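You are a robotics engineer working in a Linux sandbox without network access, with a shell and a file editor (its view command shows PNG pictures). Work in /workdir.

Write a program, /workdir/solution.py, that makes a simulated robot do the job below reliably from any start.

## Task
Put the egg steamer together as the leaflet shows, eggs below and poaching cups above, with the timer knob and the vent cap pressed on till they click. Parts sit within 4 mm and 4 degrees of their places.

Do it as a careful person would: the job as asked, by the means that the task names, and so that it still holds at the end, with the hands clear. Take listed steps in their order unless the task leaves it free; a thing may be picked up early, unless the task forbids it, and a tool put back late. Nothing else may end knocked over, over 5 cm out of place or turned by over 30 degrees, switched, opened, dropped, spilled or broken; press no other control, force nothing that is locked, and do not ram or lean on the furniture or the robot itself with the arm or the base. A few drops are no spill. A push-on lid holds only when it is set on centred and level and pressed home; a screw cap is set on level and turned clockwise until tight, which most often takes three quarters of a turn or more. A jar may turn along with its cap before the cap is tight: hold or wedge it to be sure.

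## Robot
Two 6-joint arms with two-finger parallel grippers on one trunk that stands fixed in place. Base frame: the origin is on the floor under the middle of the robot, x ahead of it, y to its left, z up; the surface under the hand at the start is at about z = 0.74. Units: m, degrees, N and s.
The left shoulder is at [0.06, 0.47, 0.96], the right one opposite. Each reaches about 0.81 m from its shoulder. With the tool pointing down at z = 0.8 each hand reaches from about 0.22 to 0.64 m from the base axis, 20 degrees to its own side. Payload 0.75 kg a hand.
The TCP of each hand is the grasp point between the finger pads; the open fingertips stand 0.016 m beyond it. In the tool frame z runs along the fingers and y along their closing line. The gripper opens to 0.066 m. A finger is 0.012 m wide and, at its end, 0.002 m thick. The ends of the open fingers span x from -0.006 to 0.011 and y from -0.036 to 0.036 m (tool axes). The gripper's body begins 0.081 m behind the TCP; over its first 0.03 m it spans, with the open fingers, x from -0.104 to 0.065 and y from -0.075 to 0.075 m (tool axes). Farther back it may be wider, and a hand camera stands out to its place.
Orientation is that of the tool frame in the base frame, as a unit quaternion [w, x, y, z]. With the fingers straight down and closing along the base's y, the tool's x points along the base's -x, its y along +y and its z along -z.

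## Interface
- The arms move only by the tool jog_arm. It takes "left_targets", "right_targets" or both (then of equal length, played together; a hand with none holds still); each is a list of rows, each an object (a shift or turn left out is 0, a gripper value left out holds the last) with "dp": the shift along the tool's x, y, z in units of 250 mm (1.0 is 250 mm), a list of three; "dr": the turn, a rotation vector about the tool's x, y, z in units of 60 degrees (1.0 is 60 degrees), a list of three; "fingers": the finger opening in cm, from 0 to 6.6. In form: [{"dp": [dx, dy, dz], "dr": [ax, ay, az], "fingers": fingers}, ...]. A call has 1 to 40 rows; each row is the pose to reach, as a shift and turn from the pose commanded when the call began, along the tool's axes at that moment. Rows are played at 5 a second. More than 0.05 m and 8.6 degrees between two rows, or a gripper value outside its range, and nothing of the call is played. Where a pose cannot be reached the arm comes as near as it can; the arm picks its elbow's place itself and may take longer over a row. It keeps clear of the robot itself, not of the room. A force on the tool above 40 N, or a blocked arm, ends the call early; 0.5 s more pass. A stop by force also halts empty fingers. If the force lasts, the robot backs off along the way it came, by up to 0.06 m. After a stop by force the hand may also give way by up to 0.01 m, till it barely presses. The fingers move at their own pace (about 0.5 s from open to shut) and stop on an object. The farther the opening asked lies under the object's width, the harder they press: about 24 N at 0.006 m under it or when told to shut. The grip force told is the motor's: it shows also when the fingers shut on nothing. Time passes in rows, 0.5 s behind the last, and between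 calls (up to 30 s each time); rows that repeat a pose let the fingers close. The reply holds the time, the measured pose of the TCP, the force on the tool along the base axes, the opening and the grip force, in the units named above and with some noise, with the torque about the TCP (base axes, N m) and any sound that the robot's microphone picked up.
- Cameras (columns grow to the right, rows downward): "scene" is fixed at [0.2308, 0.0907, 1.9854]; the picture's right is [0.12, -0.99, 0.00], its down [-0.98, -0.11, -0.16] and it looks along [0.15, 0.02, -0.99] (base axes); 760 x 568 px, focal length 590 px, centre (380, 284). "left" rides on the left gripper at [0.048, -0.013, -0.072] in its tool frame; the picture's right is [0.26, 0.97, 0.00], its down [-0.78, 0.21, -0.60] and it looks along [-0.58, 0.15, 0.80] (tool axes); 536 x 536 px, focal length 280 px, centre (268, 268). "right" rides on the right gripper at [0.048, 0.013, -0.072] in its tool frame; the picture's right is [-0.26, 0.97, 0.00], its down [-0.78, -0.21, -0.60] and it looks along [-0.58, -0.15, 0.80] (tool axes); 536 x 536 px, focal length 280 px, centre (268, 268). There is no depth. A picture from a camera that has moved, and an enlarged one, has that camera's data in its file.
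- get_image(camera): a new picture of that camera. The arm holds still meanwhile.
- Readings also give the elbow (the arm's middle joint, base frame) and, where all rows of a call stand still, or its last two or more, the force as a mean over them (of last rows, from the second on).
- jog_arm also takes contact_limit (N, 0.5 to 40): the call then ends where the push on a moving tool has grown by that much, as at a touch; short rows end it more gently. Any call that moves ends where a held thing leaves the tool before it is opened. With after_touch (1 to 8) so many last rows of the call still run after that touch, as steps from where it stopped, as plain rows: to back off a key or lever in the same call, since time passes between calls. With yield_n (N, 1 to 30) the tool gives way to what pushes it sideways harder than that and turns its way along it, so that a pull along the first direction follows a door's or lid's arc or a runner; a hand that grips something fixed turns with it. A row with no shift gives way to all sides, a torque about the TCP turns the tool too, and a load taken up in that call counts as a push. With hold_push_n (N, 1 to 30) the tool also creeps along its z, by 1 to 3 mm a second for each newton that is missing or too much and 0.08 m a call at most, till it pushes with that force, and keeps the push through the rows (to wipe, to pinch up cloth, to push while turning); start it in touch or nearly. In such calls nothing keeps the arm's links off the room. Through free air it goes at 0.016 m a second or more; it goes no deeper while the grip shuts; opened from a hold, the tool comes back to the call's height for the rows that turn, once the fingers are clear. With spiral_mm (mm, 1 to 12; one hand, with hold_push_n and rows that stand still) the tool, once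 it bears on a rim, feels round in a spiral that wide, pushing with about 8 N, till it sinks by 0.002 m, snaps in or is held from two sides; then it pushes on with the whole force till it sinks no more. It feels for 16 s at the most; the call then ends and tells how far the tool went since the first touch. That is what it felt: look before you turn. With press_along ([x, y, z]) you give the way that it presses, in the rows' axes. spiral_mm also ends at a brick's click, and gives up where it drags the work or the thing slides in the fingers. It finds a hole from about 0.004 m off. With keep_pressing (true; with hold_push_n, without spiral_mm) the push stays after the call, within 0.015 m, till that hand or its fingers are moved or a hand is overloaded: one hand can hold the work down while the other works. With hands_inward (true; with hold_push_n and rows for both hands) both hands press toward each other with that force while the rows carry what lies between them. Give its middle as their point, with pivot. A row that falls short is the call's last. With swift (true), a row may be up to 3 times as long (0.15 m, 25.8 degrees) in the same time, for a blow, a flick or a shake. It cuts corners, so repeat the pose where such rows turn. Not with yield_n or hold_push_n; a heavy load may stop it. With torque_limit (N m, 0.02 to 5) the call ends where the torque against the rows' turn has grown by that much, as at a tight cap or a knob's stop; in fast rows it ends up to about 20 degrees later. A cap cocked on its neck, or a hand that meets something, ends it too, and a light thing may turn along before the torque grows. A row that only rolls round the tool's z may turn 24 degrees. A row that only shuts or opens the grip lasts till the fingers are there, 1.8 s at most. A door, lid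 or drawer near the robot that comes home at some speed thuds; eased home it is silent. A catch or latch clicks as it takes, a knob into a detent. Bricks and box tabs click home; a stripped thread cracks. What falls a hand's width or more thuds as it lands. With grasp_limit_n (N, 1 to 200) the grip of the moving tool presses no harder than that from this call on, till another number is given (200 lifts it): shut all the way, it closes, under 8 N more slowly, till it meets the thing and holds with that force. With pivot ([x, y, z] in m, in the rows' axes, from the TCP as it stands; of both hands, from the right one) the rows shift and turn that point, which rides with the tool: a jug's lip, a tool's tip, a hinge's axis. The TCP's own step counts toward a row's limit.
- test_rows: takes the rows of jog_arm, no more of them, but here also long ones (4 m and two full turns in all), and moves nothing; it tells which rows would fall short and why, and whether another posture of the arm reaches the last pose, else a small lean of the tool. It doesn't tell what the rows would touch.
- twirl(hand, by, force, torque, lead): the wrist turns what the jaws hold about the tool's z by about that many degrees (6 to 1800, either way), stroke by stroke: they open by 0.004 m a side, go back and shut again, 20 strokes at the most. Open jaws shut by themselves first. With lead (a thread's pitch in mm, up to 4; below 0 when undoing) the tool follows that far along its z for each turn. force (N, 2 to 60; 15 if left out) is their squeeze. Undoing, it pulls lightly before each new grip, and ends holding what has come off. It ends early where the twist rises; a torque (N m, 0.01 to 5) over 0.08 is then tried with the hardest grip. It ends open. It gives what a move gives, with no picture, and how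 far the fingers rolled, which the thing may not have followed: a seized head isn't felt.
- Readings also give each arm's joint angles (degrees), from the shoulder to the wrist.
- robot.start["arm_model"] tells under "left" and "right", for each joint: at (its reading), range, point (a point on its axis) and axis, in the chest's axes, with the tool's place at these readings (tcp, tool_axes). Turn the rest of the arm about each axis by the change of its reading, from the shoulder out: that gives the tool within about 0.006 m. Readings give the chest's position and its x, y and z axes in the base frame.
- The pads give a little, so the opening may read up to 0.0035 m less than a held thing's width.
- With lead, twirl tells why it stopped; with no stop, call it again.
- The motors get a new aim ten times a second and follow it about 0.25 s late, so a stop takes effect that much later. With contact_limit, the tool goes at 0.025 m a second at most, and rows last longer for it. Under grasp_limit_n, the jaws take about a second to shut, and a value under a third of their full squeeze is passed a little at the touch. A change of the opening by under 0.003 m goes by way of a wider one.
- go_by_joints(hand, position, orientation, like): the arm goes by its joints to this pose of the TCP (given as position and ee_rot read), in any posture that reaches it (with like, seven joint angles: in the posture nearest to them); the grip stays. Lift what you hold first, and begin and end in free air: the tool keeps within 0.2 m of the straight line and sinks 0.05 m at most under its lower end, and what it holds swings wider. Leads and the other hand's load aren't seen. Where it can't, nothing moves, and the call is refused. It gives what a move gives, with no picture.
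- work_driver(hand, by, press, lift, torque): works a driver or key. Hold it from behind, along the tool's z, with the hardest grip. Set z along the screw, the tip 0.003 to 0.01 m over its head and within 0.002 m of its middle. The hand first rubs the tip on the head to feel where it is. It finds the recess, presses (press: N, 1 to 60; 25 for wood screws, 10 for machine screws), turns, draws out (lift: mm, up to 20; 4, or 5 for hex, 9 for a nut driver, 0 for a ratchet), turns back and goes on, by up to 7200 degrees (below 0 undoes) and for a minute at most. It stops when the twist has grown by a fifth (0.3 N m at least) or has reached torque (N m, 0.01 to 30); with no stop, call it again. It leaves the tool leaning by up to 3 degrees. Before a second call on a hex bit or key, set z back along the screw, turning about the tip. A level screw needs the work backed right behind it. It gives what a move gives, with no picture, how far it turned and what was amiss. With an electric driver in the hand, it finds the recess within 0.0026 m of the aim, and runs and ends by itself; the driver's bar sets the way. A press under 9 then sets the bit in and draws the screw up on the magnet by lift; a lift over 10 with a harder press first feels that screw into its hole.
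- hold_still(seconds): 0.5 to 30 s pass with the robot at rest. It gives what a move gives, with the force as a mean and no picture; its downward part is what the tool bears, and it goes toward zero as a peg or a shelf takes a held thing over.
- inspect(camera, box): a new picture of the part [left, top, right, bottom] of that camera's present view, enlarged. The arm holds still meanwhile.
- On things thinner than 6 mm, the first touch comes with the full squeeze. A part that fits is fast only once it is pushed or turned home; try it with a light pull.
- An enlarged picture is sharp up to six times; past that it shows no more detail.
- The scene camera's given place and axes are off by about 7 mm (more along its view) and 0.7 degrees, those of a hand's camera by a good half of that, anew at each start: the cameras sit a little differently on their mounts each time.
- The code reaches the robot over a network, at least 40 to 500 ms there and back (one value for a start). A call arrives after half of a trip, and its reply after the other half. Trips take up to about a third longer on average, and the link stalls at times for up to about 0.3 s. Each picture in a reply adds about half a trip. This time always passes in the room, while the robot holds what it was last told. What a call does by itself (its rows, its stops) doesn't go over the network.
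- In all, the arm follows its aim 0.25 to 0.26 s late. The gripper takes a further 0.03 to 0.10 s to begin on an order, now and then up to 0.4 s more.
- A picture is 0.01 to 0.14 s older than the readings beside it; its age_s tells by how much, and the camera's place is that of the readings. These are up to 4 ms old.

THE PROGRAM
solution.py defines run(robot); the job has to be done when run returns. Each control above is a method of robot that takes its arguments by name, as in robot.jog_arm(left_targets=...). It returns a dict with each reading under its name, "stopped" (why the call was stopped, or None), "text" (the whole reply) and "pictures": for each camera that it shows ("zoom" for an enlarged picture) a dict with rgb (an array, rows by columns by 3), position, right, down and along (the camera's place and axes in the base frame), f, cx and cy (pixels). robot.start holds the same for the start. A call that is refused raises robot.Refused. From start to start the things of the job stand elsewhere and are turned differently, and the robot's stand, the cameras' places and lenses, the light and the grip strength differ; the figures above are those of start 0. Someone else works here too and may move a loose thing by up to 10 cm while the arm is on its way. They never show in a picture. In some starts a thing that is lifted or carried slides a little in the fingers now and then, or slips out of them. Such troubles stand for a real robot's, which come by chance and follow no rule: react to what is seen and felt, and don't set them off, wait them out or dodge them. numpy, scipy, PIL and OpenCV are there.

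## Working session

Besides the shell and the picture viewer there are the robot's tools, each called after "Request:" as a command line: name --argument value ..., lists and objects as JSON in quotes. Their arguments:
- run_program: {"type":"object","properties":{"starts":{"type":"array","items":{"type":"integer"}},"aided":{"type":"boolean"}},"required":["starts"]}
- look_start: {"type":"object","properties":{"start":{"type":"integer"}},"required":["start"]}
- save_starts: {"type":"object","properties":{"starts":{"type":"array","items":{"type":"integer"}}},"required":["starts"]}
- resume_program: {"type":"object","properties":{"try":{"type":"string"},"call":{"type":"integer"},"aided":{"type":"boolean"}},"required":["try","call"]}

Start 0 reads:
time: 0.0
left_position: [0.2607, 0.1276, 1.078]
left_ee_rot: [-0.005, 0.001, 1.0, 0.009]
left_contact_force: [-0.8, -0.4, 0.1]
left_wrist_torque: [0.05, -0.04, 0.01]
left_gripper_width: 0.0661
left_finger_force: 0.1
left_joint angles: [59.6, 8.3, 0.0, 76.0, 0.1, 96.8, 59.4]
left_elbow: [0.1119, 0.3819, 1.248]
right_position: [0.3435, -0.0765, 1.008]
right_ee_rot: [-0.006, -0.004, 1.0, -0.01]
right_contact_force: [0.8, 0.6, 0.7]
right_wrist_torque: [0.02, -0.03, -0.03]
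right_gripper_width: 0.0661
right_finger_force: 0.1
right_joint angles: [54.2, 27.1, 0.0, 61.4, 0.0, 92.8, 53.8]
right_elbow: [0.1711, -0.316, 1.2]
chest position: [-0.0001, 0.0, 0.96]
chest axes: [[1.0, 0.0004, 0.0], [-0.0004, 1.0, 0.0], [0.0, 0.0, 1.0]]
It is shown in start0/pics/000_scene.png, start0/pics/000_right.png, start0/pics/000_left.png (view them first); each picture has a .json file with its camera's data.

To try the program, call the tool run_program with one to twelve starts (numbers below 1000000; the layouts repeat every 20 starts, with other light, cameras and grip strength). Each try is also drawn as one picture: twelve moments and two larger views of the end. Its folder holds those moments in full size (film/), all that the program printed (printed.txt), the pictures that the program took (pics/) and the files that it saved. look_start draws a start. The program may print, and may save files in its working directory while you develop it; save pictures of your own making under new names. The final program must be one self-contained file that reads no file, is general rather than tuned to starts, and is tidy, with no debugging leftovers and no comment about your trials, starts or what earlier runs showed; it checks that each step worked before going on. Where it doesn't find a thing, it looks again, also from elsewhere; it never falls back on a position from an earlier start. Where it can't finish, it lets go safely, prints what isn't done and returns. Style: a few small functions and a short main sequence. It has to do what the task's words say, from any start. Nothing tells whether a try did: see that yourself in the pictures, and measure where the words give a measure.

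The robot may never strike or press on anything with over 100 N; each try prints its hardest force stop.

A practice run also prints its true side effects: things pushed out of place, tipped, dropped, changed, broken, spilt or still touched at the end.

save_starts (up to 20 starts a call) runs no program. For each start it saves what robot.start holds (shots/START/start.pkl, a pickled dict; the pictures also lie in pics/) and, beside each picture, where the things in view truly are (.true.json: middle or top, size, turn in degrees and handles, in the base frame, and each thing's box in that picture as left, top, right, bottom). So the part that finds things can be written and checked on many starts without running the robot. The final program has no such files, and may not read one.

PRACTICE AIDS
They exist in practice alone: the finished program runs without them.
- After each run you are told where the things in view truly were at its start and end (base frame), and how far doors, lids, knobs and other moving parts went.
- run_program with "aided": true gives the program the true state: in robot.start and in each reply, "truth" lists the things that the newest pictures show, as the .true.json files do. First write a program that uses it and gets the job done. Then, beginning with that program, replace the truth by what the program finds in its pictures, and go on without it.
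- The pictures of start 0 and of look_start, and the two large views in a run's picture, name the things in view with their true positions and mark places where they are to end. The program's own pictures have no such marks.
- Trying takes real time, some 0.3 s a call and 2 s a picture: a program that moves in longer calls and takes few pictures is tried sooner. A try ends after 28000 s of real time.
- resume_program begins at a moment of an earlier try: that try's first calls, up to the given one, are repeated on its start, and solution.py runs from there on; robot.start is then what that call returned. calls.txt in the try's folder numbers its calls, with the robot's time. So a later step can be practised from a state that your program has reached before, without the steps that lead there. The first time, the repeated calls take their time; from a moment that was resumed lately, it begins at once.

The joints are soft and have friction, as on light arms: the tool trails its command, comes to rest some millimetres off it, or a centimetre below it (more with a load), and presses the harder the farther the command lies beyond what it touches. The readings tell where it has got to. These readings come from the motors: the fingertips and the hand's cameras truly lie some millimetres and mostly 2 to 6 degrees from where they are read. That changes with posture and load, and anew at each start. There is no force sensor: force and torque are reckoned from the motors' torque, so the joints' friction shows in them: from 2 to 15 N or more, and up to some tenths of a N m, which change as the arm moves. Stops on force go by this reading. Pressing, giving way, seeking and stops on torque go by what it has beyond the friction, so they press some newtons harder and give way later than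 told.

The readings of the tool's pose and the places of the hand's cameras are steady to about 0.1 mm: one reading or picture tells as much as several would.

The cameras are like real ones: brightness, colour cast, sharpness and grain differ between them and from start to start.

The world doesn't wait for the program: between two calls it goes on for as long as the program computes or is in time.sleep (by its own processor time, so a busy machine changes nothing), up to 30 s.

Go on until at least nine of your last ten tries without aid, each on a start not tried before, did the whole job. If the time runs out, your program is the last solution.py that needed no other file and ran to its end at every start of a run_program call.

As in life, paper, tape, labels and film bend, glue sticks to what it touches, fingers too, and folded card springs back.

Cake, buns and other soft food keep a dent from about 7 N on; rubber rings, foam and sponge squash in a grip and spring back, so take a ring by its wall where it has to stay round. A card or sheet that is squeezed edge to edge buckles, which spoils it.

```bash
cd /workdir; ls -laR . | head -50; cat start0/pics/*.json; nproc; free -g; python3 -c "import cv2, scipy, numpy; print(cv2.__version__, scipy.__version__, numpy.__version__)"
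```

```text
.:
total 16
drwxr-xr-x  4 agent agent 4096 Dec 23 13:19 .
drwxr-xr-x 22 root  root  4096 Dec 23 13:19 ..
drwxr-xr-x  2 agent agent 4096 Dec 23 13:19 pics
drwxr-xr-x  3 agent agent 4096 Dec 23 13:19 start0

./pics:
total 8
drwxr-xr-x 2 agent agent 4096 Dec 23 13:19 .
drwxr-xr-x 4 agent agent 4096 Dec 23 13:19 ..

./start0:
total 12
drwxr-xr-x 3 agent agent 4096 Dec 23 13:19 .
drwxr-xr-x 4 agent agent 4096 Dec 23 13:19 ..
drwxr-xr-x 2 agent agent 4096 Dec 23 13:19 pics

./start0/pics:
total 1544
drwxr-xr-x 2 agent agent   4096 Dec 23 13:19 .
drwxr-xr-x 3 agent agent   4096 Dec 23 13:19 ..
-rw-r--r-- 1 agent agent    193 Jan  1  1970 000_left.json
-rw-r--r-- 1 agent agent 381954 Jan  1  1970 000_left.png
-rw-r--r-- 1 agent agent    201 Jan  1  1970 000_right.json
-rw-r--r-- 1 agent agent 479103 Jan  1  1970 000_right.png
-rw-r--r-- 1 agent agent    198 Jan  1  1970 000_scene.json
-rw-r--r-- 1 agent agent 692736 Jan  1  1970 000_scene.png
{"position": [0.2128, 0.1135, 1.1507], "right": [-0.253, 0.9673, 0.0184], "down": [0.7817, 0.1932, 0.593], "along": [0.57, 0.1645, -0.805], "f": 279.8, "cx": 268.0, "cy": 268.0, "age_s": 0.034}{"position": [0.2966, -0.0625, 1.0808], "right": [0.2495, 0.9682, -0.0216], "down": [0.7841, -0.1889, 0.5912], "along": [0.5684, -0.1644, -0.8062], "f": 279.8, "cx": 268.0, "cy": 268.0, "age_s": 0.025}{"position": [0.2308, 0.0907, 1.9854], "right": [0.1151, -0.9934, 0.0], "down": [-0.9813, -0.1137, -0.1556], "along": [0.1546, 0.0179, -0.9878], "f": 590.0, "cx": 380.0, "cy": 284.0, "age_s": 0.044}2
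               total        used        free      shared  buff/cache   available
Mem:               3           0           3           0           0           3
Swap:              0           0           0
4.12.0 1.16.1 2.3.5
```

View /workdir/start0/pics/000_scene.png

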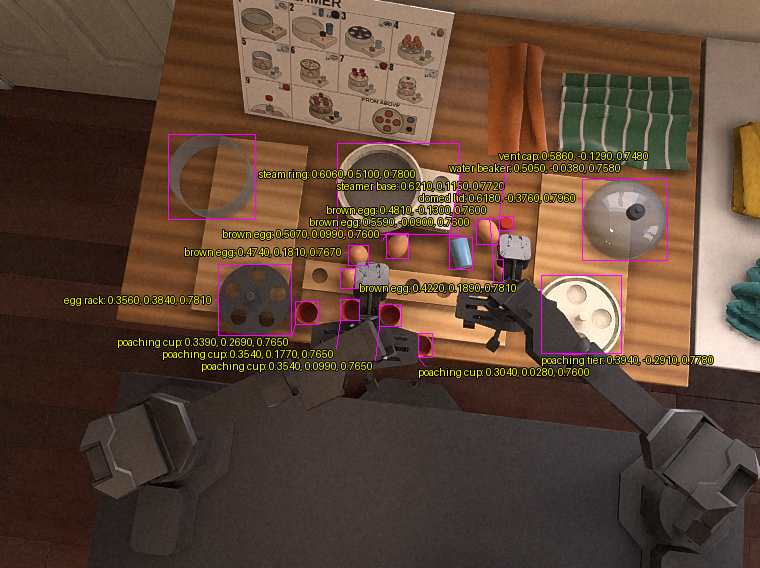

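View /workdir/start0/pics/000_right.png

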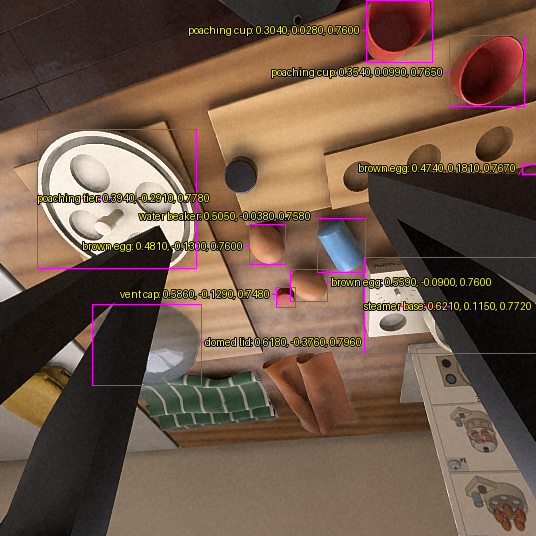

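View /workdir/start0/pics/000_left.png

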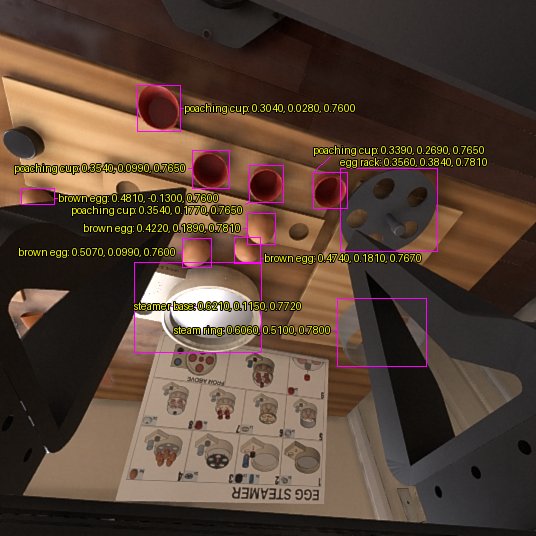

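Request:
save_starts --starts '[0,1,2,3,4,5,6,7,8,9,10,11,12,13,14,15,16,17,18,19]'

```text
shots/0: start.pkl, pics/000_scene.true.json, pics/000_right.true.json, pics/000_left.true.json
shots/1: start.pkl, pics/000_scene.true.json, pics/000_right.true.json, pics/000_left.true.json
shots/2: start.pkl, pics/000_scene.true.json, pics/000_right.true.json, pics/000_left.true.json
shots/3: start.pkl, pics/000_scene.true.json, pics/000_right.true.json, pics/000_left.true.json
shots/4: start.pkl, pics/000_scene.true.json, pics/000_right.true.json, pics/000_left.true.json
shots/5: start.pkl, pics/000_scene.true.json, pics/000_right.true.json, pics/000_left.true.json
shots/6: start.pkl, pics/000_scene.true.json, pics/000_right.true.json, pics/000_left.true.json
shots/7: start.pkl, pics/000_scene.true.json, pics/000_right.true.json, pics/000_left.true.json
shots/8: start.pkl, pics/000_scene.true.json, pics/000_right.true.json, pics/000_left.true.json
shots/9: start.pkl, pics/000_scene.true.json, pics/000_right.true.json, pics/000_left.true.json
shots/10: start.pkl, pics/000_scene.true.json, pics/000_right.true.json, pics/000_left.true.json
shots/11: start.pkl, pics/000_scene.true.json, pics/000_right.true.json, pics/000_left.true.json
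shots/12: start.pkl, pics/000_scene.true.json, pics/000_right.true.json, pics/000_left.true.json
shots/13: start.pkl, pics/000_scene.true.json, pics/000_right.true.json, pics/000_left.true.json
shots/14: start.pkl, pics/000_scene.true.json, pics/000_right.true.json, pics/000_left.true.json
shots/15: start.pkl, pics/000_scene.true.json, pics/000_right.true.json, pics/000_left.true.json
shots/16: start.pkl, pics/000_scene.true.json, pics/000_right.true.json, pics/000_left.true.json
shots/17: start.pkl, pics/000_scene.true.json, pics/000_right.true.json, pics/000_left.true.json
shots/18: start.pkl, pics/000_scene.true.json, pics/000_right.true.json, pics/000_left.true.json
shots/19: start.pkl, pics/000_scene.true.json, pics/000_right.true.json, pics/000_left.true.json
```

```bash
cd /workdir; ls -R shots/0; cat shots/0/pics/000_scene.true.json; python3 -c "
import pickle
s=pickle.load(open('shots/0/start.pkl','rb'))
for k,v in s.items():
    if k!='pictures': print(k, ':', v)
for k,v in s['pictures'].items(): print(k,{a:(b if a!='rgb' else b.shape) for a,b in v.items()})
"; pip list 2>/dev/null; which gcc g++ cc
```

```text
shots/0:
pics
start.pkl

shots/0/pics:
000_left.json
000_left.png
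000_left.true.json
000_right.json
000_right.png
000_right.true.json
000_scene.json
000_scene.png
000_scene.true.json
{"time_s": 0.0, "things": [{"name": "steamer base", "centre": [0.621, 0.115, 0.772], "size": [0.253, 0.182, 0.065], "yaw": -94.0, "tilt": 0, "foot_top_z": [0.74, 0.805], "box": [337, 143, 459, 234]}, {"name": "egg rack", "centre": [0.356, 0.384, 0.781], "size": [0.15, 0.15, 0.062], "yaw": -88.0, "tilt": 0, "foot_top_z": [0.75, 0.812], "box": [218, 264, 291, 335]}, {"name": "brown egg", "centre": [0.474, 0.181, 0.767], "size": [0.04, 0.042, 0.057], "yaw": -81.0, "tilt": 17, "foot_top_z": [0.732, 0.802], "box": [348, 245, 368, 265]}, {"name": "brown egg", "centre": [0.422, 0.189, 0.781], "size": [0.04, 0.042, 0.057], "yaw": -90.0, "tilt": 0, "foot_top_z": [0.752, 0.809], "box": [340, 268, 355, 288]}, {"name": "brown egg", "centre": [0.507, 0.099, 0.76], "size": [0.04, 0.042, 0.057], "yaw": 64.0, "tilt": 89, "foot_top_z": [0.731, 0.789], "box": [386, 233, 408, 258]}, {"name": "brown egg", "centre": [0.559, -0.09, 0.76], "size": [0.04, 0.042, 0.057], "yaw": 134.0, "tilt": 89, "foot_top_z": [0.731, 0.789], "box": [476, 219, 499, 244]}, {"name": "brown egg", "centre": [0.481, -0.13, 0.76], "size": [0.04, 0.042, 0.057], "yaw": 13.0, "tilt": 89, "foot_top_z": [0.739, 0.781], "box": [493, 259, 503, 282]}, {"name": "steam ring", "centre": [0.606, 0.51, 0.78], "size": [0.17, 0.17, 0.06], "yaw": 96.0, "tilt": 0, "foot_top_z": [0.75, 0.81], "box": [168, 134, 255, 219]}, {"name": "poaching tier", "centre": [0.394, -0.291, 0.778], "size": [0.182, 0.182, 0.056], "yaw": -84.0, "tilt": 0, "foot_top_z": [0.75, 0.806], "box": [541, 275, 621, 353]}, {"name": "poaching cup", "centre": [0.339, 0.269, 0.765], "size": [0.048, 0.046, 0.03], "yaw": -2.0, "tilt": 0, "foot_top_z": [0.75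, 0.78], "box": [295, 301, 318, 324]}, {"name": "poaching cup", "centre": [0.354, 0.177, 0.765], "size": [0.048, 0.046, 0.03], "yaw": -90.0, "tilt": 0, "foot_top_z": [0.75, 0.78], "box": [340, 299, 359, 320]}, {"name": "poaching cup", "centre": [0.354, 0.099, 0.765], "size": [0.048, 0.046, 0.03], "yaw": -90.0, "tilt": 0, "foot_top_z": [0.75, 0.78], "box": [379, 304, 401, 326]}, {"name": "poaching cup", "centre": [0.304, 0.028, 0.76], "size": [0.048, 0.046, 0.03], "yaw": 140.0, "tilt": 20, "foot_top_z": [0.735, 0.786], "box": [418, 333, 432, 357]}, {"name": "domed lid", "centre": [0.618, -0.376, 0.796], "size": [0.17, 0.17, 0.093], "yaw": -102.0, "tilt": 0, "foot_top_z": [0.75, 0.843], "box": [582, 179, 667, 260]}, {"name": "water beaker", "centre": [0.505, -0.038, 0.758], "size": [0.04, 0.038, 0.06], "yaw": -70.0, "tilt": 89, "foot_top_z": [0.739, 0.778], "box": [449, 237, 472, 269]}, {"name": "vent cap", "centre": [0.586, -0.129, 0.748], "size": [0.028, 0.028, 0.016], "yaw": 77.0, "tilt": 0, "foot_top_z": [0.74, 0.756], "box": [499, 216, 513, 230]}]}stopped : None
text : time: 0.0
left_position: [0.2607, 0.1276, 1.078]
left_ee_rot: [-0.005, 0.001, 1.0, 0.009]
left_contact_force: [-0.8, -0.4, 0.1]
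left_wrist_torque: [0.05, -0.04, 0.01]
left_gripper_width: 0.0661
left_finger_force: 0.1
left_joint angles: [59.6, 8.3, 0.0, 76.0, 0.1, 96.8, 59.4]
left_elbow: [0.1119, 0.3819, 1.248]
right_position: [0.3435, -0.0765, 1.008]
right_ee_rot: [-0.006, -0.004, 1.0, -0.01]
right_contact_force: [0.8, 0.6, 0.7]
right_wrist_torque: [0.02, -0.03, -0.03]
right_gripper_width: 0.0661
right_finger_force: 0.1
right_joint angles: [54.2, 27.1, 0.0, 61.4, 0.0, 92.8, 53.8]
right_elbow: [0.1711, -0.316, 1.2]
chest position: [-0.0001, 0.0, 0.96]
chest axes: [[1.0, 0.0004, 0.0], [-0.0004, 1.0, 0.0], [0.0, 0.0, 1.0]]
time : 0.0
left_position : [0.2607, 0.1276, 1.078]
left_ee_rot : [-0.005, 0.001, 1.0, 0.009]
left_contact_force : [-0.8, -0.4, 0.1]
left_wrist_torque : [0.05, -0.04, 0.01]
left_gripper_width : 0.0661
left_finger_force : 0.1
left_joint angles : [59.6, 8.3, 0.0, 76.0, 0.1, 96.8, 59.4]
left_elbow : [0.1119, 0.3819, 1.248]
right_position : [0.3435, -0.0765, 1.008]
right_ee_rot : [-0.006, -0.004, 1.0, -0.01]
right_contact_force : [0.8, 0.6, 0.7]
right_wrist_torque : [0.02, -0.03, -0.03]
right_gripper_width : 0.0661
right_finger_force : 0.1
right_joint angles : [54.2, 27.1, 0.0, 61.4, 0.0, 92.8, 53.8]
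right_elbow : [0.1711, -0.316, 1.2]
chest position : [-0.0001, 0.0, 0.96]
chest axes : [[1.0, 0.0004, 0.0], [-0.0004, 1.0, 0.0], [0.0, 0.0, 1.0]]
arm_model : {'left': {'at': [59.59, 8.35, 0.0, 75.98, 0.06, 96.85, 59.42], 'range': [[-175.0, 175.0], [-104.0, 70.0], [0.0, 0.0], [2.0, 178.0], [-175.0, 175.0], [-105.0, 126.0], [-175.0, 175.0]], 'point': [[0.06, 0.47, -0.048], [0.06, 0.47, 0.0], [0.06, 0.47, 0.0], [0.1119, 0.3816, 0.2882], [0.2126, 0.21, 0.3079], [0.263, 0.1242, 0.3178], [0.2618, 0.126, 0.2131]], 'axis': [[0.0, 0.0, -1.0], [0.8624, 0.5062, 0.0], [0.0, 0.0, 0.0], [0.8624, 0.5062, 0.0], [-0.5037, 0.8582, -0.0988], [0.8625, 0.5061, -0.001], [0.0112, -0.0172, 0.9998]], 'slides': [False, False, False, False, False, False, False], 'tcp': [0.2608, 0.1276, 0.1181], 'tool_axes': [[-0.9999, 0.0023, 0.0105], [0.0024, 0.9998, 0.0172], [-0.0104, 0.0172, -0.9998]]}, 'right': {'at': [54.22, 27.09, 0.0, 61.43, 0.01, 92.8, 53.79], 'range': [[-175.0, 175.0], [-104.0, 70.0], [0.0, 0.0], [2.0, 178.0], [-175.0, 175.0], [-105.0, 126.0], [-175.0, 175.0]], 'point': [[0.06, -0.47, -0.0481], [0.06, -0.47, 0.0], [0.06, -0.47, 0.0], [0.1709, -0.3162, 0.24], [0.2878, -0.154, 0.2451], [0.3462, -0.0729, 0.2477], [0.3448, -0.0748, 0.143]], 'axis': [[0.0, 0.0, 1.0], [-0.8113, 0.5847, 0.0], [0.0, 0.0, 0.0], [-0.8113, 0.5847, 0.0], [0.5845, 0.811, 0.0258], [-0.8113, 0.5847, 0.0001], [-0.0136, -0.0187, -0.9997]], 'slides': [False, False, False, False, False, False, False], 'tcp': [0.3436, -0.0766, 0.048], 'tool_axes': [[-0.9999, -0.0065, 0.0129], [-0.0068, 0.9998, -0.0186], [-0.0128, -0.0187, -0.9997]]}}
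scene {'position': array([0.2308, 0.0907, 1.9854]), 'right': array([ 0.1151, -0.9934,  0.    ]), 'down': array([-0.9813, -0.1137, -0.1556]), 'along': array([ 0.1546,  0.0179, -0.9878]), 'f': 590.0, 'cx': 380.0, 'cy': 284.0, 'age_s': 0.044, 'rgb': (568, 760, 3)}
right {'position': array([ 0.2966, -0.0625,  1.0808]), 'right': array([ 0.2495,  0.9682, -0.0216]), 'down': array([ 0.7841, -0.1889,  0.5912]), 'along': array([ 0.5684, -0.1644, -0.8062]), 'f': 279.8, 'cx': 268.0, 'cy': 268.0, 'age_s': 0.025, 'rgb': (536, 536, 3)}
left {'position': array([0.2128, 0.1135, 1.1507]), 'right': array([-0.253 ,  0.9673,  0.0184]), 'down': array([0.7817, 0.1932, 0.593 ]), 'along': array([ 0.57  ,  0.1645, -0.805 ]), 'f': 279.8, 'cx': 268.0, 'cy': 268.0, 'age_s': 0.034, 'rgb': (536, 536, 3)}which: no gcc in (/usr/local/sbin:/usr/local/bin:/usr/sbin:/usr/bin:/sbin:/bin)
which: no g++ in (/usr/local/sbin:/usr/local/bin:/usr/sbin:/usr/bin:/sbin:/bin)
which: no cc in (/usr/local/sbin:/usr/local/bin:/usr/sbin:/usr/bin:/sbin:/bin)
```

```bash
cd /workdir; mkdir -p tmp; python3 -c "
import cv2, numpy as np
for k in range(0,20,4):
    ims=[cv2.imread(f'shots/{i}/pics/000_scene.png') for i in range(k,k+4)]
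    for i,im in enumerate(ims): cv2.putText(im,str(k+i),(10,550),0,1,(0,255,255),2)
    cv2.imwrite(f'tmp/m{k}.png',np.vstack([np.hstack(ims[:2]),np.hstack(ims[2:])]))
"
```

```text
(no output)
```

View /workdir/tmp/m0.png

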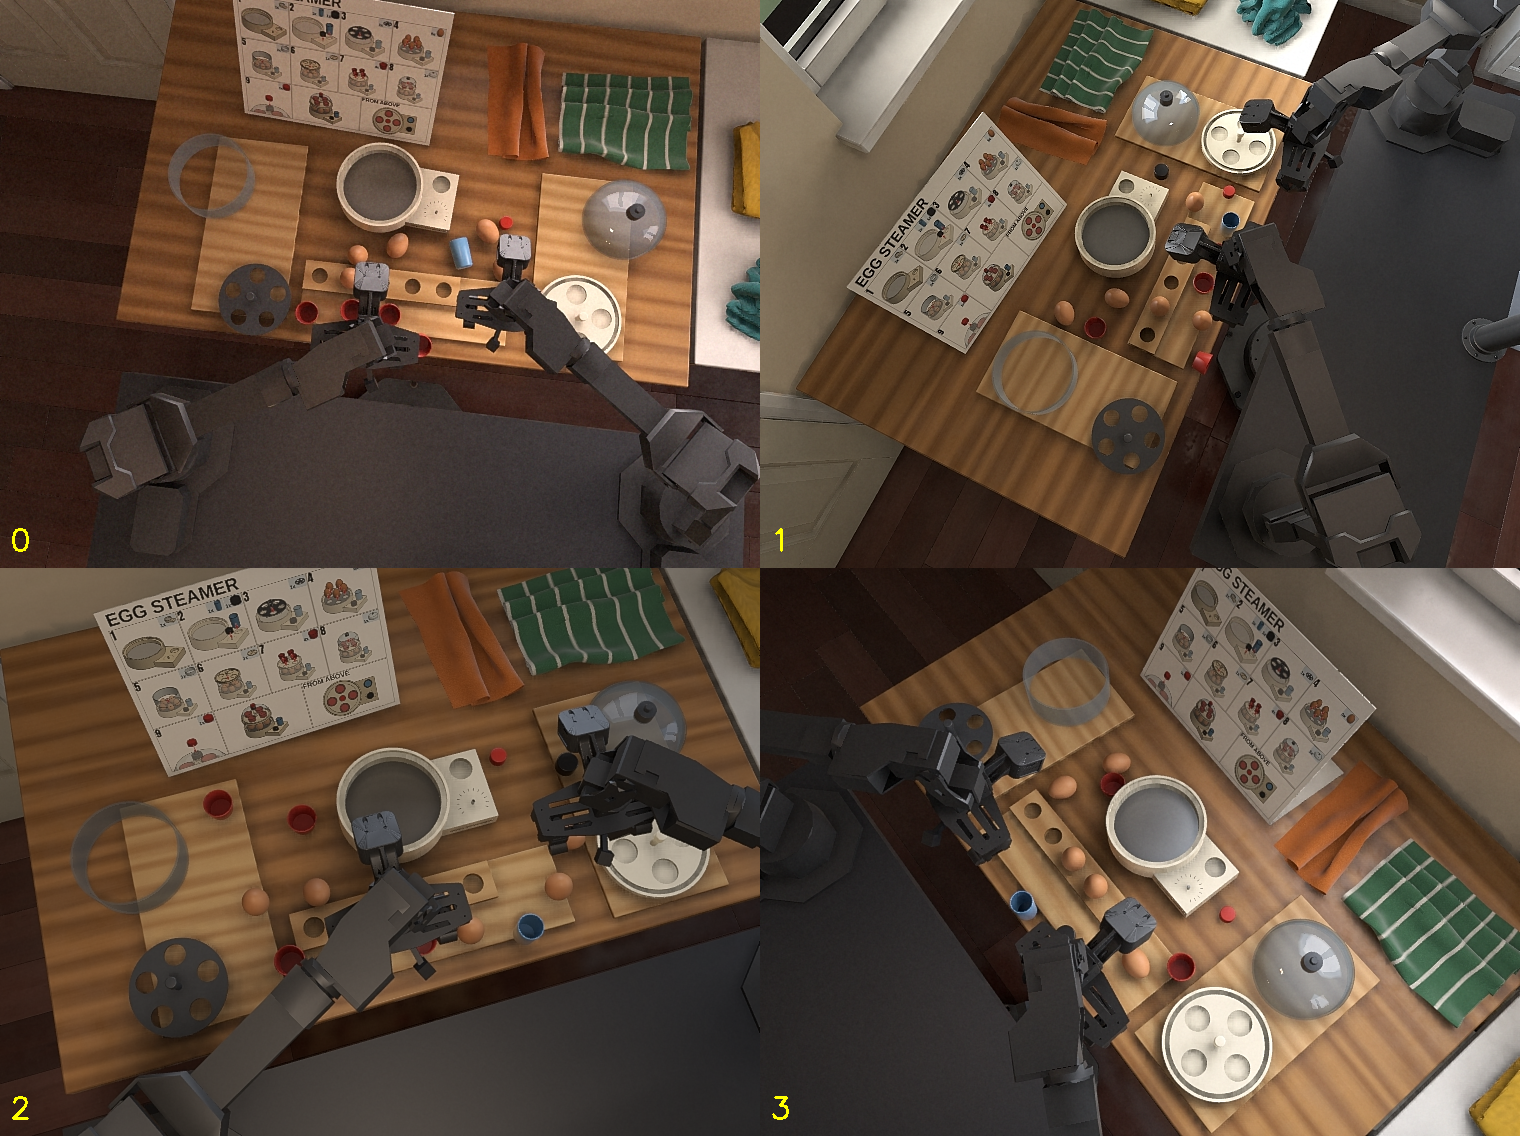

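View /workdir/tmp/m4.png

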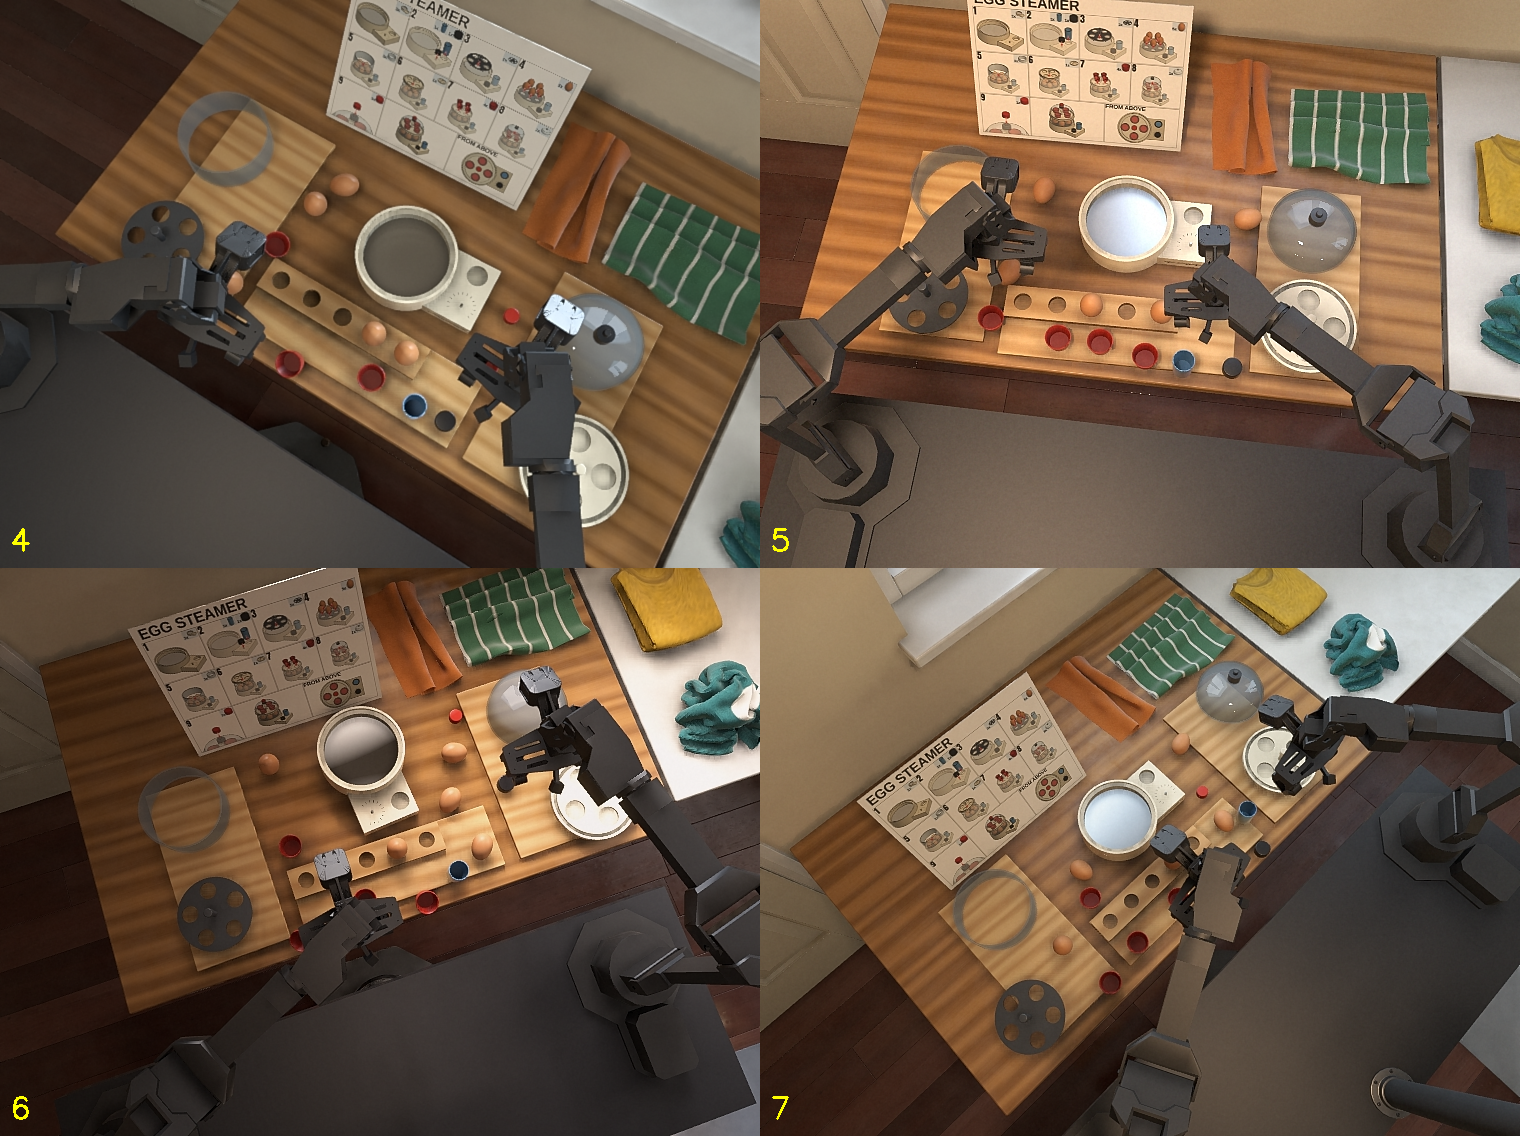

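```bash
cd /workdir; cat > tmp/truth.py <<'E'
import json,glob
import numpy as np
def truth(i):
    out=[]
    for c in ['scene','left','right']:
        for t in json.load(open(f'/workdir/shots/{i}/pics/000_{c}.true.json'))['things']:
            if not any(o['name']==t['name'] and o['centre']==t['centre'] for o in out): out.append(t)
    return out
if __name__=='__main__':
    import collections
    D=collections.defaultdict(list)
    for i in range(20):
        for t in truth(i): D[t['name']].append((i,t))
    for n in D:
        print('==',n,set(tuple(t['size']) for i,t in D[n]), set(k for i,t in D[n] for k in t))
        print('; '.join(f"{i}:{round(t['centre'][0]*1000)},{round(t['centre'][1]*1000)},{round(t['centre'][2]*1000)} y{int(t['yaw'])} t{t['tilt']}" for i,t in D[n]))
E
python3 tmp/truth.py
```

```text
== steamer base {(0.253, 0.182, 0.065)} {'size', 'foot_top_z', 'tilt', 'yaw', 'centre', 'box', 'name'}
0:621,115,772 y-94 t0; 1:581,42,772 y-90 t0; 2:530,-5,772 y-90 t0; 3:580,95,772 y-90 t0; 4:573,-56,772 y-88 t0; 5:580,45,772 y-90 t0; 6:606,-142,772 y-176 t0; 7:580,-55,772 y-90 t0; 8:580,45,772 y-90 t0; 9:580,-55,772 y-90 t0; 10:513,-8,772 y-90 t0; 11:575,-54,772 y-87 t0; 12:620,119,772 y-91 t0; 13:580,95,772 y-90 t0; 14:594,-96,772 y77 t0; 15:629,-93,772 y96 t0; 16:580,-55,772 y-90 t0; 17:580,-55,772 y-90 t0; 18:580,45,772 y-90 t0; 19:570,-161,772 y-89 t0
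== egg rack {(0.15, 0.15, 0.062)} {'size', 'foot_top_z', 'tilt', 'yaw', 'centre', 'box', 'name'}
0:356,384,781 y-88 t0; 1:370,467,779 y-112 t7; 2:338,428,781 y-23 t0; 3:394,533,781 y-89 t0; 4:375,385,781 y23 t0; 5:395,437,781 y5 t0; 6:416,252,781 y-18 t0; 7:392,418,778 y-4 t8; 8:389,504,778 y156 t8; 9:385,312,781 y65 t0; 10:341,357,781 y20 t0; 11:369,335,781 y10 t0; 12:362,403,778 y165 t8; 13:398,552,781 y-18 t0; 14:406,313,781 y-171 t0; 15:385,290,781 y-34 t0; 16:386,365,781 y75 t0; 17:379,372,781 y109 t0; 18:403,454,781 y56 t0; 19:412,274,781 y35 t0
== brown egg {(0.04, 0.042, 0.057)} {'size', 'foot_top_z', 'tilt', 'yaw', 'centre', 'box', 'name'}
0:474,181,767 y-81 t17; 0:422,189,781 y-90 t0; 0:507,99,760 y64 t89; 0:559,-90,760 y134 t89; 0:481,-130,760 y13 t89; 1:611,286,760 y44 t89; 1:422,189,781 y-90 t0; 1:325,180,778 y-41 t0; 1:519,207,760 y-85 t89; 1:449,-77,778 y105 t0; 2:424,187,766 y116 t39; 2:298,-29,778 y157 t0; 2:327,-185,778 y-169 t0; 2:433,283,778 y170 t0; 2:405,-235,760 y-180 t105; 3:609,286,760 y92 t105; 3:494,310,760 y167 t89; 3:422,173,781 y-90 t0; 3:422,107,781 y-90 t0; 3:394,-44,770 y177 t89; 4:370,226,778 y-13 t0; 4:579,181,768 y-88 t0; 4:642,157,760 y24 t105; 4:422,-43,781 y-90 t0; 4:422,-109,781 y-90 t0; 5:460,293,761 y73 t87; 5:642,255,760 y-100 t89; 5:405,125,781 y-89 t0; 5:627,-155,760 y-159 t89; 5:408,-7,781 y-89 t0; 6:683,55,768 y-149 t0; 6:582,-329,760 y166 t105; 6:370,-311,770 y61 t105; 6:422,-143,781 y-90 t0; 6:486,-284,760 y-142 t105; 7:554,122,760 y-77 t89; 7:408,-200,770 y77 t89; 7:453,266,778 y38 t0; 7:422,-43,781 y-90 t0; 7:624,-277,761 y10 t83; 8:480,300,760 y161 t89; 8:422,189,781 y-90 t0; 8:422,123,781 y-90 t0; 8:648,281,760 y25 t89; 8:352,-212,778 y-71 t0; 9:643,194,760 y-158 t89; 9:416,77,781 y-88 t0; 9:419,11,781 y-88 t0; 9:638,139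,760 y-161 t89; 9:562,181,768 y-169 t0; 10:560,170,768 y-156 t0; 10:425,162,765 y-40 t45; 10:659,39,768 y174 t0; 10:372,7,781 y-90 t0; 10:314,-219,770 y16 t27; 11:659,262,770 y178 t89; 11:506,112,760 y-119 t105; 11:643,195,760 y111 t103; 11:565,162,760 y-165 t89; 11:422,-109,781 y-90 t0; 12:703,260,760 y83 t89; 12:422,189,781 y-90 t0; 12:422,123,781 y-90 t0; 12:348,-57,778 y53 t0; 12:526,-129,760 y-155 t89; 13:691,333,768 y-7 t0; 13:397,417,778 y-136 t0; 13:606,268,768 y31 t0; 13:407,116,781 y-91 t0; 13:399,-67,778 y-165 t0; 14:587,249,778 y-47 t0; 14:412,99,781 y-88 t0; 14:414,33,781 y-88 t0; 14:417,-33,781 y-88 t0; 14:624,130,768 y-34 t0; 15:435,44,781 y-93 t0; 15:359,-65,778 y-95 t0; 15:429,-88,781 y-93 t0; 15:518,-194,760 y-44 t89; 15:336,-161,778 y156 t0; 16:655,202,760 y125 t105; 16:513,149,760 y53 t105; 16:486,-234,767 y-101 t17; 16:426,-55,781 y-88 t0; 16:428,-121,781 y-88 t0; 17:472,122,767 y-140 t29; 17:375,63,774 y-131 t56; 17:532,-260,761 y-40 t85; 17:463,-264,764 y104 t62; 17:527,148,760 y-88 t89; 18:548,330,778 y98 t0; 18:682,290,760 y39 t89; 18:610,258,768 y174 t0; 18:492,-86,760 y-19 t89; 18:487,206,760 y-174 t105; 19:540,63,760 y-94 t89; 19:350,-6,778 y-84 t0; 19:653,89,760 y-164 t89; 19:423,-278,778 y-171 t0; 19:413,-217,781 y-90 t0
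== steam ring {(0.17, 0.17, 0.06)} {'size', 'foot_top_z', 'tilt', 'yaw', 'centre', 'box', 'name'}
0:606,510,780 y96 t0; 1:602,430,780 y-8 t0; 2:557,458,780 y-99 t0; 3:638,485,780 y172 t0; 4:599,393,780 y77 t0; 5:613,420,780 y-90 t0; 6:639,247,780 y9 t0; 7:613,320,780 y-90 t0; 8:595,428,780 y175 t0; 9:613,320,780 y-90 t0; 10:580,311,780 y6 t0; 11:608,418,780 y79 t0; 12:616,513,780 y-155 t0; 13:611,540,780 y-111 t0; 14:608,394,780 y11 t0; 15:620,299,780 y117 t0; 16:614,403,780 y104 t0; 17:615,299,780 y-162 t0; 18:625,483,780 y-168 t0; 19:621,243,780 y-88 t0
== poaching tier {(0.182, 0.182, 0.056)} {'size', 'foot_top_z', 'tilt', 'yaw', 'centre', 'box', 'name'}
0:394,-291,778 y-84 t0; 1:417,-280,778 y-90 t0; 2:356,-361,778 y-90 t0; 3:417,-230,778 y-90 t0; 4:400,-448,778 y-162 t0; 5:417,-280,778 y-90 t0; 6:393,-573,778 y-75 t0; 7:424,-420,778 y-95 t0; 8:359,-352,778 y-86 t0; 9:419,-406,778 y-91 t0; 10:367,-330,778 y-90 t0; 11:415,-415,778 y-92 t0; 12:417,-280,778 y-90 t0; 13:389,-283,778 y3 t0; 14:429,-375,778 y-89 t0; 15:417,-480,778 y-90 t0; 16:415,-410,778 y-88 t0; 17:386,-391,778 y-3 t0; 18:417,-280,778 y-90 t0; 19:417,-480,778 y-90 t0
== poaching cup {(0.048, 0.046, 0.03)} {'size', 'foot_top_z', 'tilt', 'yaw', 'centre', 'box', 'name'}
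0:339,269,765 y-2 t0; 0:354,177,765 y-90 t0; 0:354,99,765 y-90 t0; 0:304,28,760 y140 t20; 1:290,261,761 y106 t84; 1:532,289,755 y151 t0; 1:354,99,765 y-90 t0; 1:354,21,765 y-90 t0; 2:611,305,765 y-39 t0; 2:328,253,765 y-142 t0; 2:304,49,765 y-90 t0; 2:552,179,755 y-25 t0; 3:573,252,755 y-90 t0; 3:364,402,765 y34 t0; 3:449,-98,765 y16 t0; 3:308,2,761 y92 t25; 4:306,57,761 y-7 t21; 4:473,201,760 y88 t18; 4:478,-236,755 y-137 t0; 4:354,-79,765 y-90 t0; 5:360,309,764 y41 t6; 5:336,178,765 y-89 t0; 5:338,100,765 y-89 t0; 5:320,14,765 y34 t0; 6:312,96,762 y-92 t27; 6:499,64,755 y43 t0; 6:342,-47,765 y39 t0; 6:302,-165,760 y-167 t18; 7:490,151,755 y159 t0; 7:323,246,765 y108 t0; 7:344,145,765 y-119 t0; 7:351,12,765 y-11 t0; 8:370,303,765 y-153 t2; 8:354,177,765 y-90 t0; 8:354,99,765 y-90 t0; 8:309,34,761 y168 t26; 9:325,68,765 y92 t0; 9:526,114,755 y92 t0; 9:434,-220,765 y-17 t0; 9:355,-94,765 y-88 t0; 10:304,205,765 y-90 t0; 10:304,127,765 y-90 t0; 10:278,34,765 y112 t0; 10:261,-46,762 y-61 t30; 11:305,152,760 y14 t21; 11:327,77,765 y-21 t0; 11:305,-34,760 y-32 t21; 11:433,-242,765 y159 t0; 12:302,197,763 y53 t56; 12:603,288,755 y-9 t0; 12:354,116,765 y124 t0; 12:451,-81,765 y179 t0; 13:282,342,761 y-108 t86; 13:516,295,755 y76 t0; 13:340,160,765 y-91 t0; 13:338,82,765 y-91 t0; 14:341,162,765 y-88 t0; 14:344,84,765 y-88 t0; 14:304,-2,762 y14 t30; 14:334,-117,765 y-83 t0; 15:410,137,765 y-174 t0; 15:352,7,765 y-169 t0; 15:305,117,760 y112 t21; 15:320,-312,765 y-56 t0; 16:402,211,761 y152 t22; 16:474,107,755 y0 t0; 16:329,-12,765 y109 t0; 16:308,81,761 y-168 t27; 17:455,211,763 y151 t17; 17:304,176,760 y121 t20; 17:354,-1,765 y-90 t0; 17:354,-79,765 y-90 t0; 18:310,283,762 y99 t28; 18:354,177,765 y-90 t0; 18:344,-130,765 y128 t0; 18:335,27,765 y92 t0; 19:323,73,765 y-54 t0; 19:476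,44,755 y10 t0; 19:346,-109,765 y-90 t0; 19:346,-187,765 y-90 t0
== domed lid {(0.17, 0.17, 0.093)} {'size', 'foot_top_z', 'tilt', 'yaw', 'centre', 'box', 'name'}
0:618,-376,796 y-102 t0; 1:613,-280,796 y-90 t0; 2:558,-407,796 y96 t0; 3:613,-230,796 y-90 t0; 4:613,-380,796 y-90 t0; 5:613,-280,796 y-90 t0; 6:623,-510,796 y-88 t0; 7:641,-474,795 y175 t6; 8:556,-310,796 y2 t0; 9:630,-426,796 y99 t0; 10:563,-330,796 y-90 t0; 11:617,-455,796 y-174 t0; 12:613,-280,796 y-90 t0; 13:620,-230,796 y-90 t0; 14:625,-373,796 y-89 t0; 15:613,-480,796 y-90 t0; 16:628,-332,796 y94 t0; 17:613,-380,796 y-90 t0; 18:613,-280,796 y-90 t0; 19:613,-480,796 y-90 t0
== water beaker {(0.04, 0.038, 0.06)} {'size', 'foot_top_z', 'tilt', 'yaw', 'centre', 'box', 'name'}
0:505,-38,758 y-70 t89; 1:354,-52,780 y-90 t0; 2:273,-113,780 y35 t0; 3:302,158,770 y-166 t0; 4:348,-167,780 y144 t0; 5:311,-56,780 y10 t0; 6:336,-242,780 y-157 t0; 7:383,-245,780 y-101 t0; 8:530,-140,770 y-133 t0; 9:318,145,780 y160 t0; 10:376,-120,780 y175 t0; 11:328,-160,780 y-101 t0; 12:426,-142,780 y-159 t0; 13:494,-133,780 y89 t0; 14:511,154,770 y-112 t0; 15:533,-346,770 y80 t0; 16:362,-167,780 y-88 t0; 17:339,-225,780 y-57 t0; 18:301,103,770 y56 t0; 19:331,-257,780 y14 t0
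== vent cap {(0.028, 0.028, 0.016)} {'size', 'foot_top_z', 'tilt', 'yaw', 'centre', 'box', 'name'}
0:586,-129,748 y77 t0; 1:387,-144,758 y157 t0; 2:578,-172,748 y-162 t0; 3:580,-75,748 y142 t0; 4:584,-236,748 y-170 t0; 5:518,-137,748 y-48 t0; 6:662,-363,748 y-109 t0; 7:499,-225,748 y-42 t0; 8:309,-66,753 y152 t27; 9:607,-225,748 y-106 t0; 10:521,-212,748 y7 t0; 11:688,-247,748 y-33 t0; 12:316,-148,754 y176 t38; 13:353,-154,758 y-50 t0; 14:399,-220,758 y-58 t0; 15:607,-269,748 y134 t0; 16:422,75,758 y-78 t0; 17:619,-234,748 y100 t0; 18:625,-154,748 y54 t0; 19:711,-277,748 y-157 t0
```

```bash
cd /workdir; cat > solution.py <<'E'
import numpy as np
def run(robot):
    print(dir(robot))
    for box in ([90,0,400,210],[100,10,260,130],[240,0,400,120],[130,90,290,210],[250,50,410,170],[330,165,510,300],[430,175,510,265],[120,360,240,480],[60,225,200,355],[590,240,720,340],[190,215,330,275],[500,290,600,380]):
        r=robot.inspect(camera='scene',box=box)
    print({k:v for k,v in r.items() if k!='pictures'})
    print({k:{a:(b if a!='rgb' else b.shape) for a,b in v.items()} for k,v in r['pictures'].items()})
    r=robot.jog_arm(left_targets=[{'dp':[0,0,-0.1]}])
    print({k:v for k,v in r.items() if k!='pictures'}, r['pictures'].keys())
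    r=robot.test_rows(left_targets=[{'dp':[0,0,-0.1]},{'dp':[-3,0,-0.1]}])
    print(r)
E
```

```text
(no output)
```

Request:
run_program --starts '[2]' --aided true

```text
start 2: the program ran to its end; ended at 2 s after 14 calls; force stops 0; side effects: none; picture: runs/002_start2/film.png
truly, at the start (base frame, m): steamer base middle [0.53, -0.005, 0.772], turned -90.0 degrees; egg rack middle [0.338, 0.428, 0.781], turned -23.0 degrees; brown egg middle [0.424, 0.187, 0.766], turned 116.0 degrees; brown egg middle [0.298, -0.029, 0.778], turned 157.0 degrees; brown egg middle [0.327, -0.185, 0.778], turned -169.0 degrees; brown egg middle [0.433, 0.283, 0.778], turned 170.0 degrees; brown egg middle [0.405, -0.235, 0.76], turned -180.0 degrees; steam ring middle [0.557, 0.458, 0.78], turned -99.0 degrees; poaching tier middle [0.356, -0.361, 0.778], turned -90.0 degrees; poaching cup middle [0.611, 0.305, 0.765], turned -39.0 degrees; poaching cup middle [0.328, 0.253, 0.765], turned -142.0 degrees; poaching cup middle [0.304, 0.049, 0.765], turned -90.0 degrees; poaching cup middle [0.552, 0.179, 0.755], turned -25.0 degrees; domed lid middle [0.558, -0.407, 0.796], turned 96.0 degrees; water beaker middle [0.273, -0.113, 0.78], turned 35.0 degrees; vent cap middle [0.578, -0.172, 0.748], turned -162.0 degrees
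truly, at the end (base frame, m): steamer base middle [0.53, -0.005, 0.772], turned -90.0 degrees; egg rack middle [0.338, 0.428, 0.781], turned -23.0 degrees; brown egg middle [0.424, 0.187, 0.766], turned 116.0 degrees; brown egg middle [0.298, -0.029, 0.778], turned 157.0 degrees; brown egg middle [0.327, -0.185, 0.778], turned -169.0 degrees; brown egg middle [0.433, 0.283, 0.778], turned 170.0 degrees; brown egg middle [0.405, -0.235, 0.76], turned -180.0 degrees; steam ring middle [0.557, 0.458, 0.78], turned -99.0 degrees; poaching tier middle [0.356, -0.361, 0.778], turned -90.0 degrees; poaching cup middle [0.611, 0.305, 0.765], turned -39.0 degrees; poaching cup middle [0.328, 0.253, 0.765], turned -142.0 degrees; poaching cup middle [0.304, 0.049, 0.765], turned -90.0 degrees; poaching cup middle [0.552, 0.179, 0.755], turned -25.0 degrees; domed lid middle [0.558, -0.407, 0.796], turned 96.0 degrees; water beaker middle [0.273, -0.113, 0.78], turned 35.0 degrees; vent cap middle [0.578, -0.172, 0.748], turned -162.0 degrees
reaches the last pose from here)', 'left hand would fall short': 'row 2 (row 2: joint 5 at its end (1 is at the shoulder); short by 0.631 m and 0.0 degrees; no clear posture reaches the last pose from here)', 'truth': [{'name': 'steamer base', 'centre': [0.53, -0.005, 0.772], 'size': [0.253, 0.182, 0.065], 'yaw': -90.0, 'tilt': 0, 'foot_top_z': [0.74, 0.805]}, {'name': 'egg rack', 'centre': [0.338, 0.428, 0.781], 'size': [0.15, 0.15, 0.062], 'yaw': -23.0, 'tilt': 0, 'foot_top_z': [0.75, 0.812]}, {'name': 'brown egg', 'centre': [0.424, 0.187, 0.766], 'size': [0.04, 0.042, 0.057], 'yaw': 116.0, 'tilt': 39, 'foot_top_z': [0.726, 0.806]}, {'name': 'brown egg', 'centre': [0.298, -0.029, 0.778], 'size': [0.04, 0.042, 0.057], 'yaw': 157.0, 'tilt':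 0, 'foot_top_z': [0.75, 0.807]}, {'name': 'brown egg', 'centre': [0.327, -0.185, 0.778], 'size': [0.04, 0.042, 0.057], 'yaw': -169.0, 'tilt': 0, 'foot_top_z': [0.75, 0.807]}, {'name': 'brown egg', 'centre': [0.433, 0.283, 0.778], 'size': [0.04, 0.042, 0.057], 'yaw': 170.0, 'tilt': 0, 'foot_top_z': [0.75, 0.807]}, {'name': 'brown egg', 'centre': [0.405, -0.235, 0.76], 'size': [0.04, 0.042, 0.057], 'yaw': -180.0, 'tilt': 105, 'foot_top_z': [0.725, 0.795]}, {'name': 'steam ring', 'centre': [0.557, 0.458, 0.78], 'size': [0.17, 0.17, 0.06], 'yaw': -99.0, 'tilt': 0, 'foot_top_z': [0.75, 0.81]}, {'name': 'poaching tier', 'centre': [0.356, -0.361, 0.778], 'size': [0.182, 0.182, 0.056], 'yaw': -90.0, 'tilt': 0, 'foot_top_z': [0.75, 0.806]}, {'name': 'poaching cup', 'centre': [0.611, 0.305, 0.765], 'size': [0.048, 0.046, 0.03], 'yaw': -39.0, 'tilt': 0, 'foot_top_z': [0.75, 0.78]}, {'name': 'poaching cup', 'centre': [0.328, 0.253, 0.765], 'size': [0.048, 0.046, 0.03], 'yaw': -142.0, 'tilt': 0, 'foot_top_z': [0.75, 0.78]}, {'name': 'poaching cup', 'centre': [0.304, 0.049, 0.765], 'size': [0.048, 0.046, 0.03], 'yaw': -90.0, 'tilt': 0, 'foot_top_z': [0.75, 0.78]}, {'name': 'poaching cup', 'centre': [0.552, 0.179, 0.755], 'size': [0.048, 0.046, 0.03], 'yaw': -25.0, 'tilt': 0, 'foot_top_z': [0.74, 0.77]}, {'name': 'domed lid', 'centre': [0.558, -0.407, 0.796], 'size': [0.17, 0.17, 0.093], 'yaw': 96.0, 'tilt': 0, 'foot_top_z': [0.75, 0.843]}, {'name': 'water beaker', 'centre': [0.273, -0.113, 0.78], 'size': [0.04, 0.038, 0.06], 'yaw': 35.0, 'tilt': 0, 'foot_top_z': [0.75, 0.81]}, {'name': 'vent cap', 'centre': [0.578, -0.172, 0.748], 'size': [0.028, 0.028, 0.016], 'yaw': -162.0, 'tilt': 0, 'foot_top_z': [0.74, 0.756]}], 'pictures': {}}
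```

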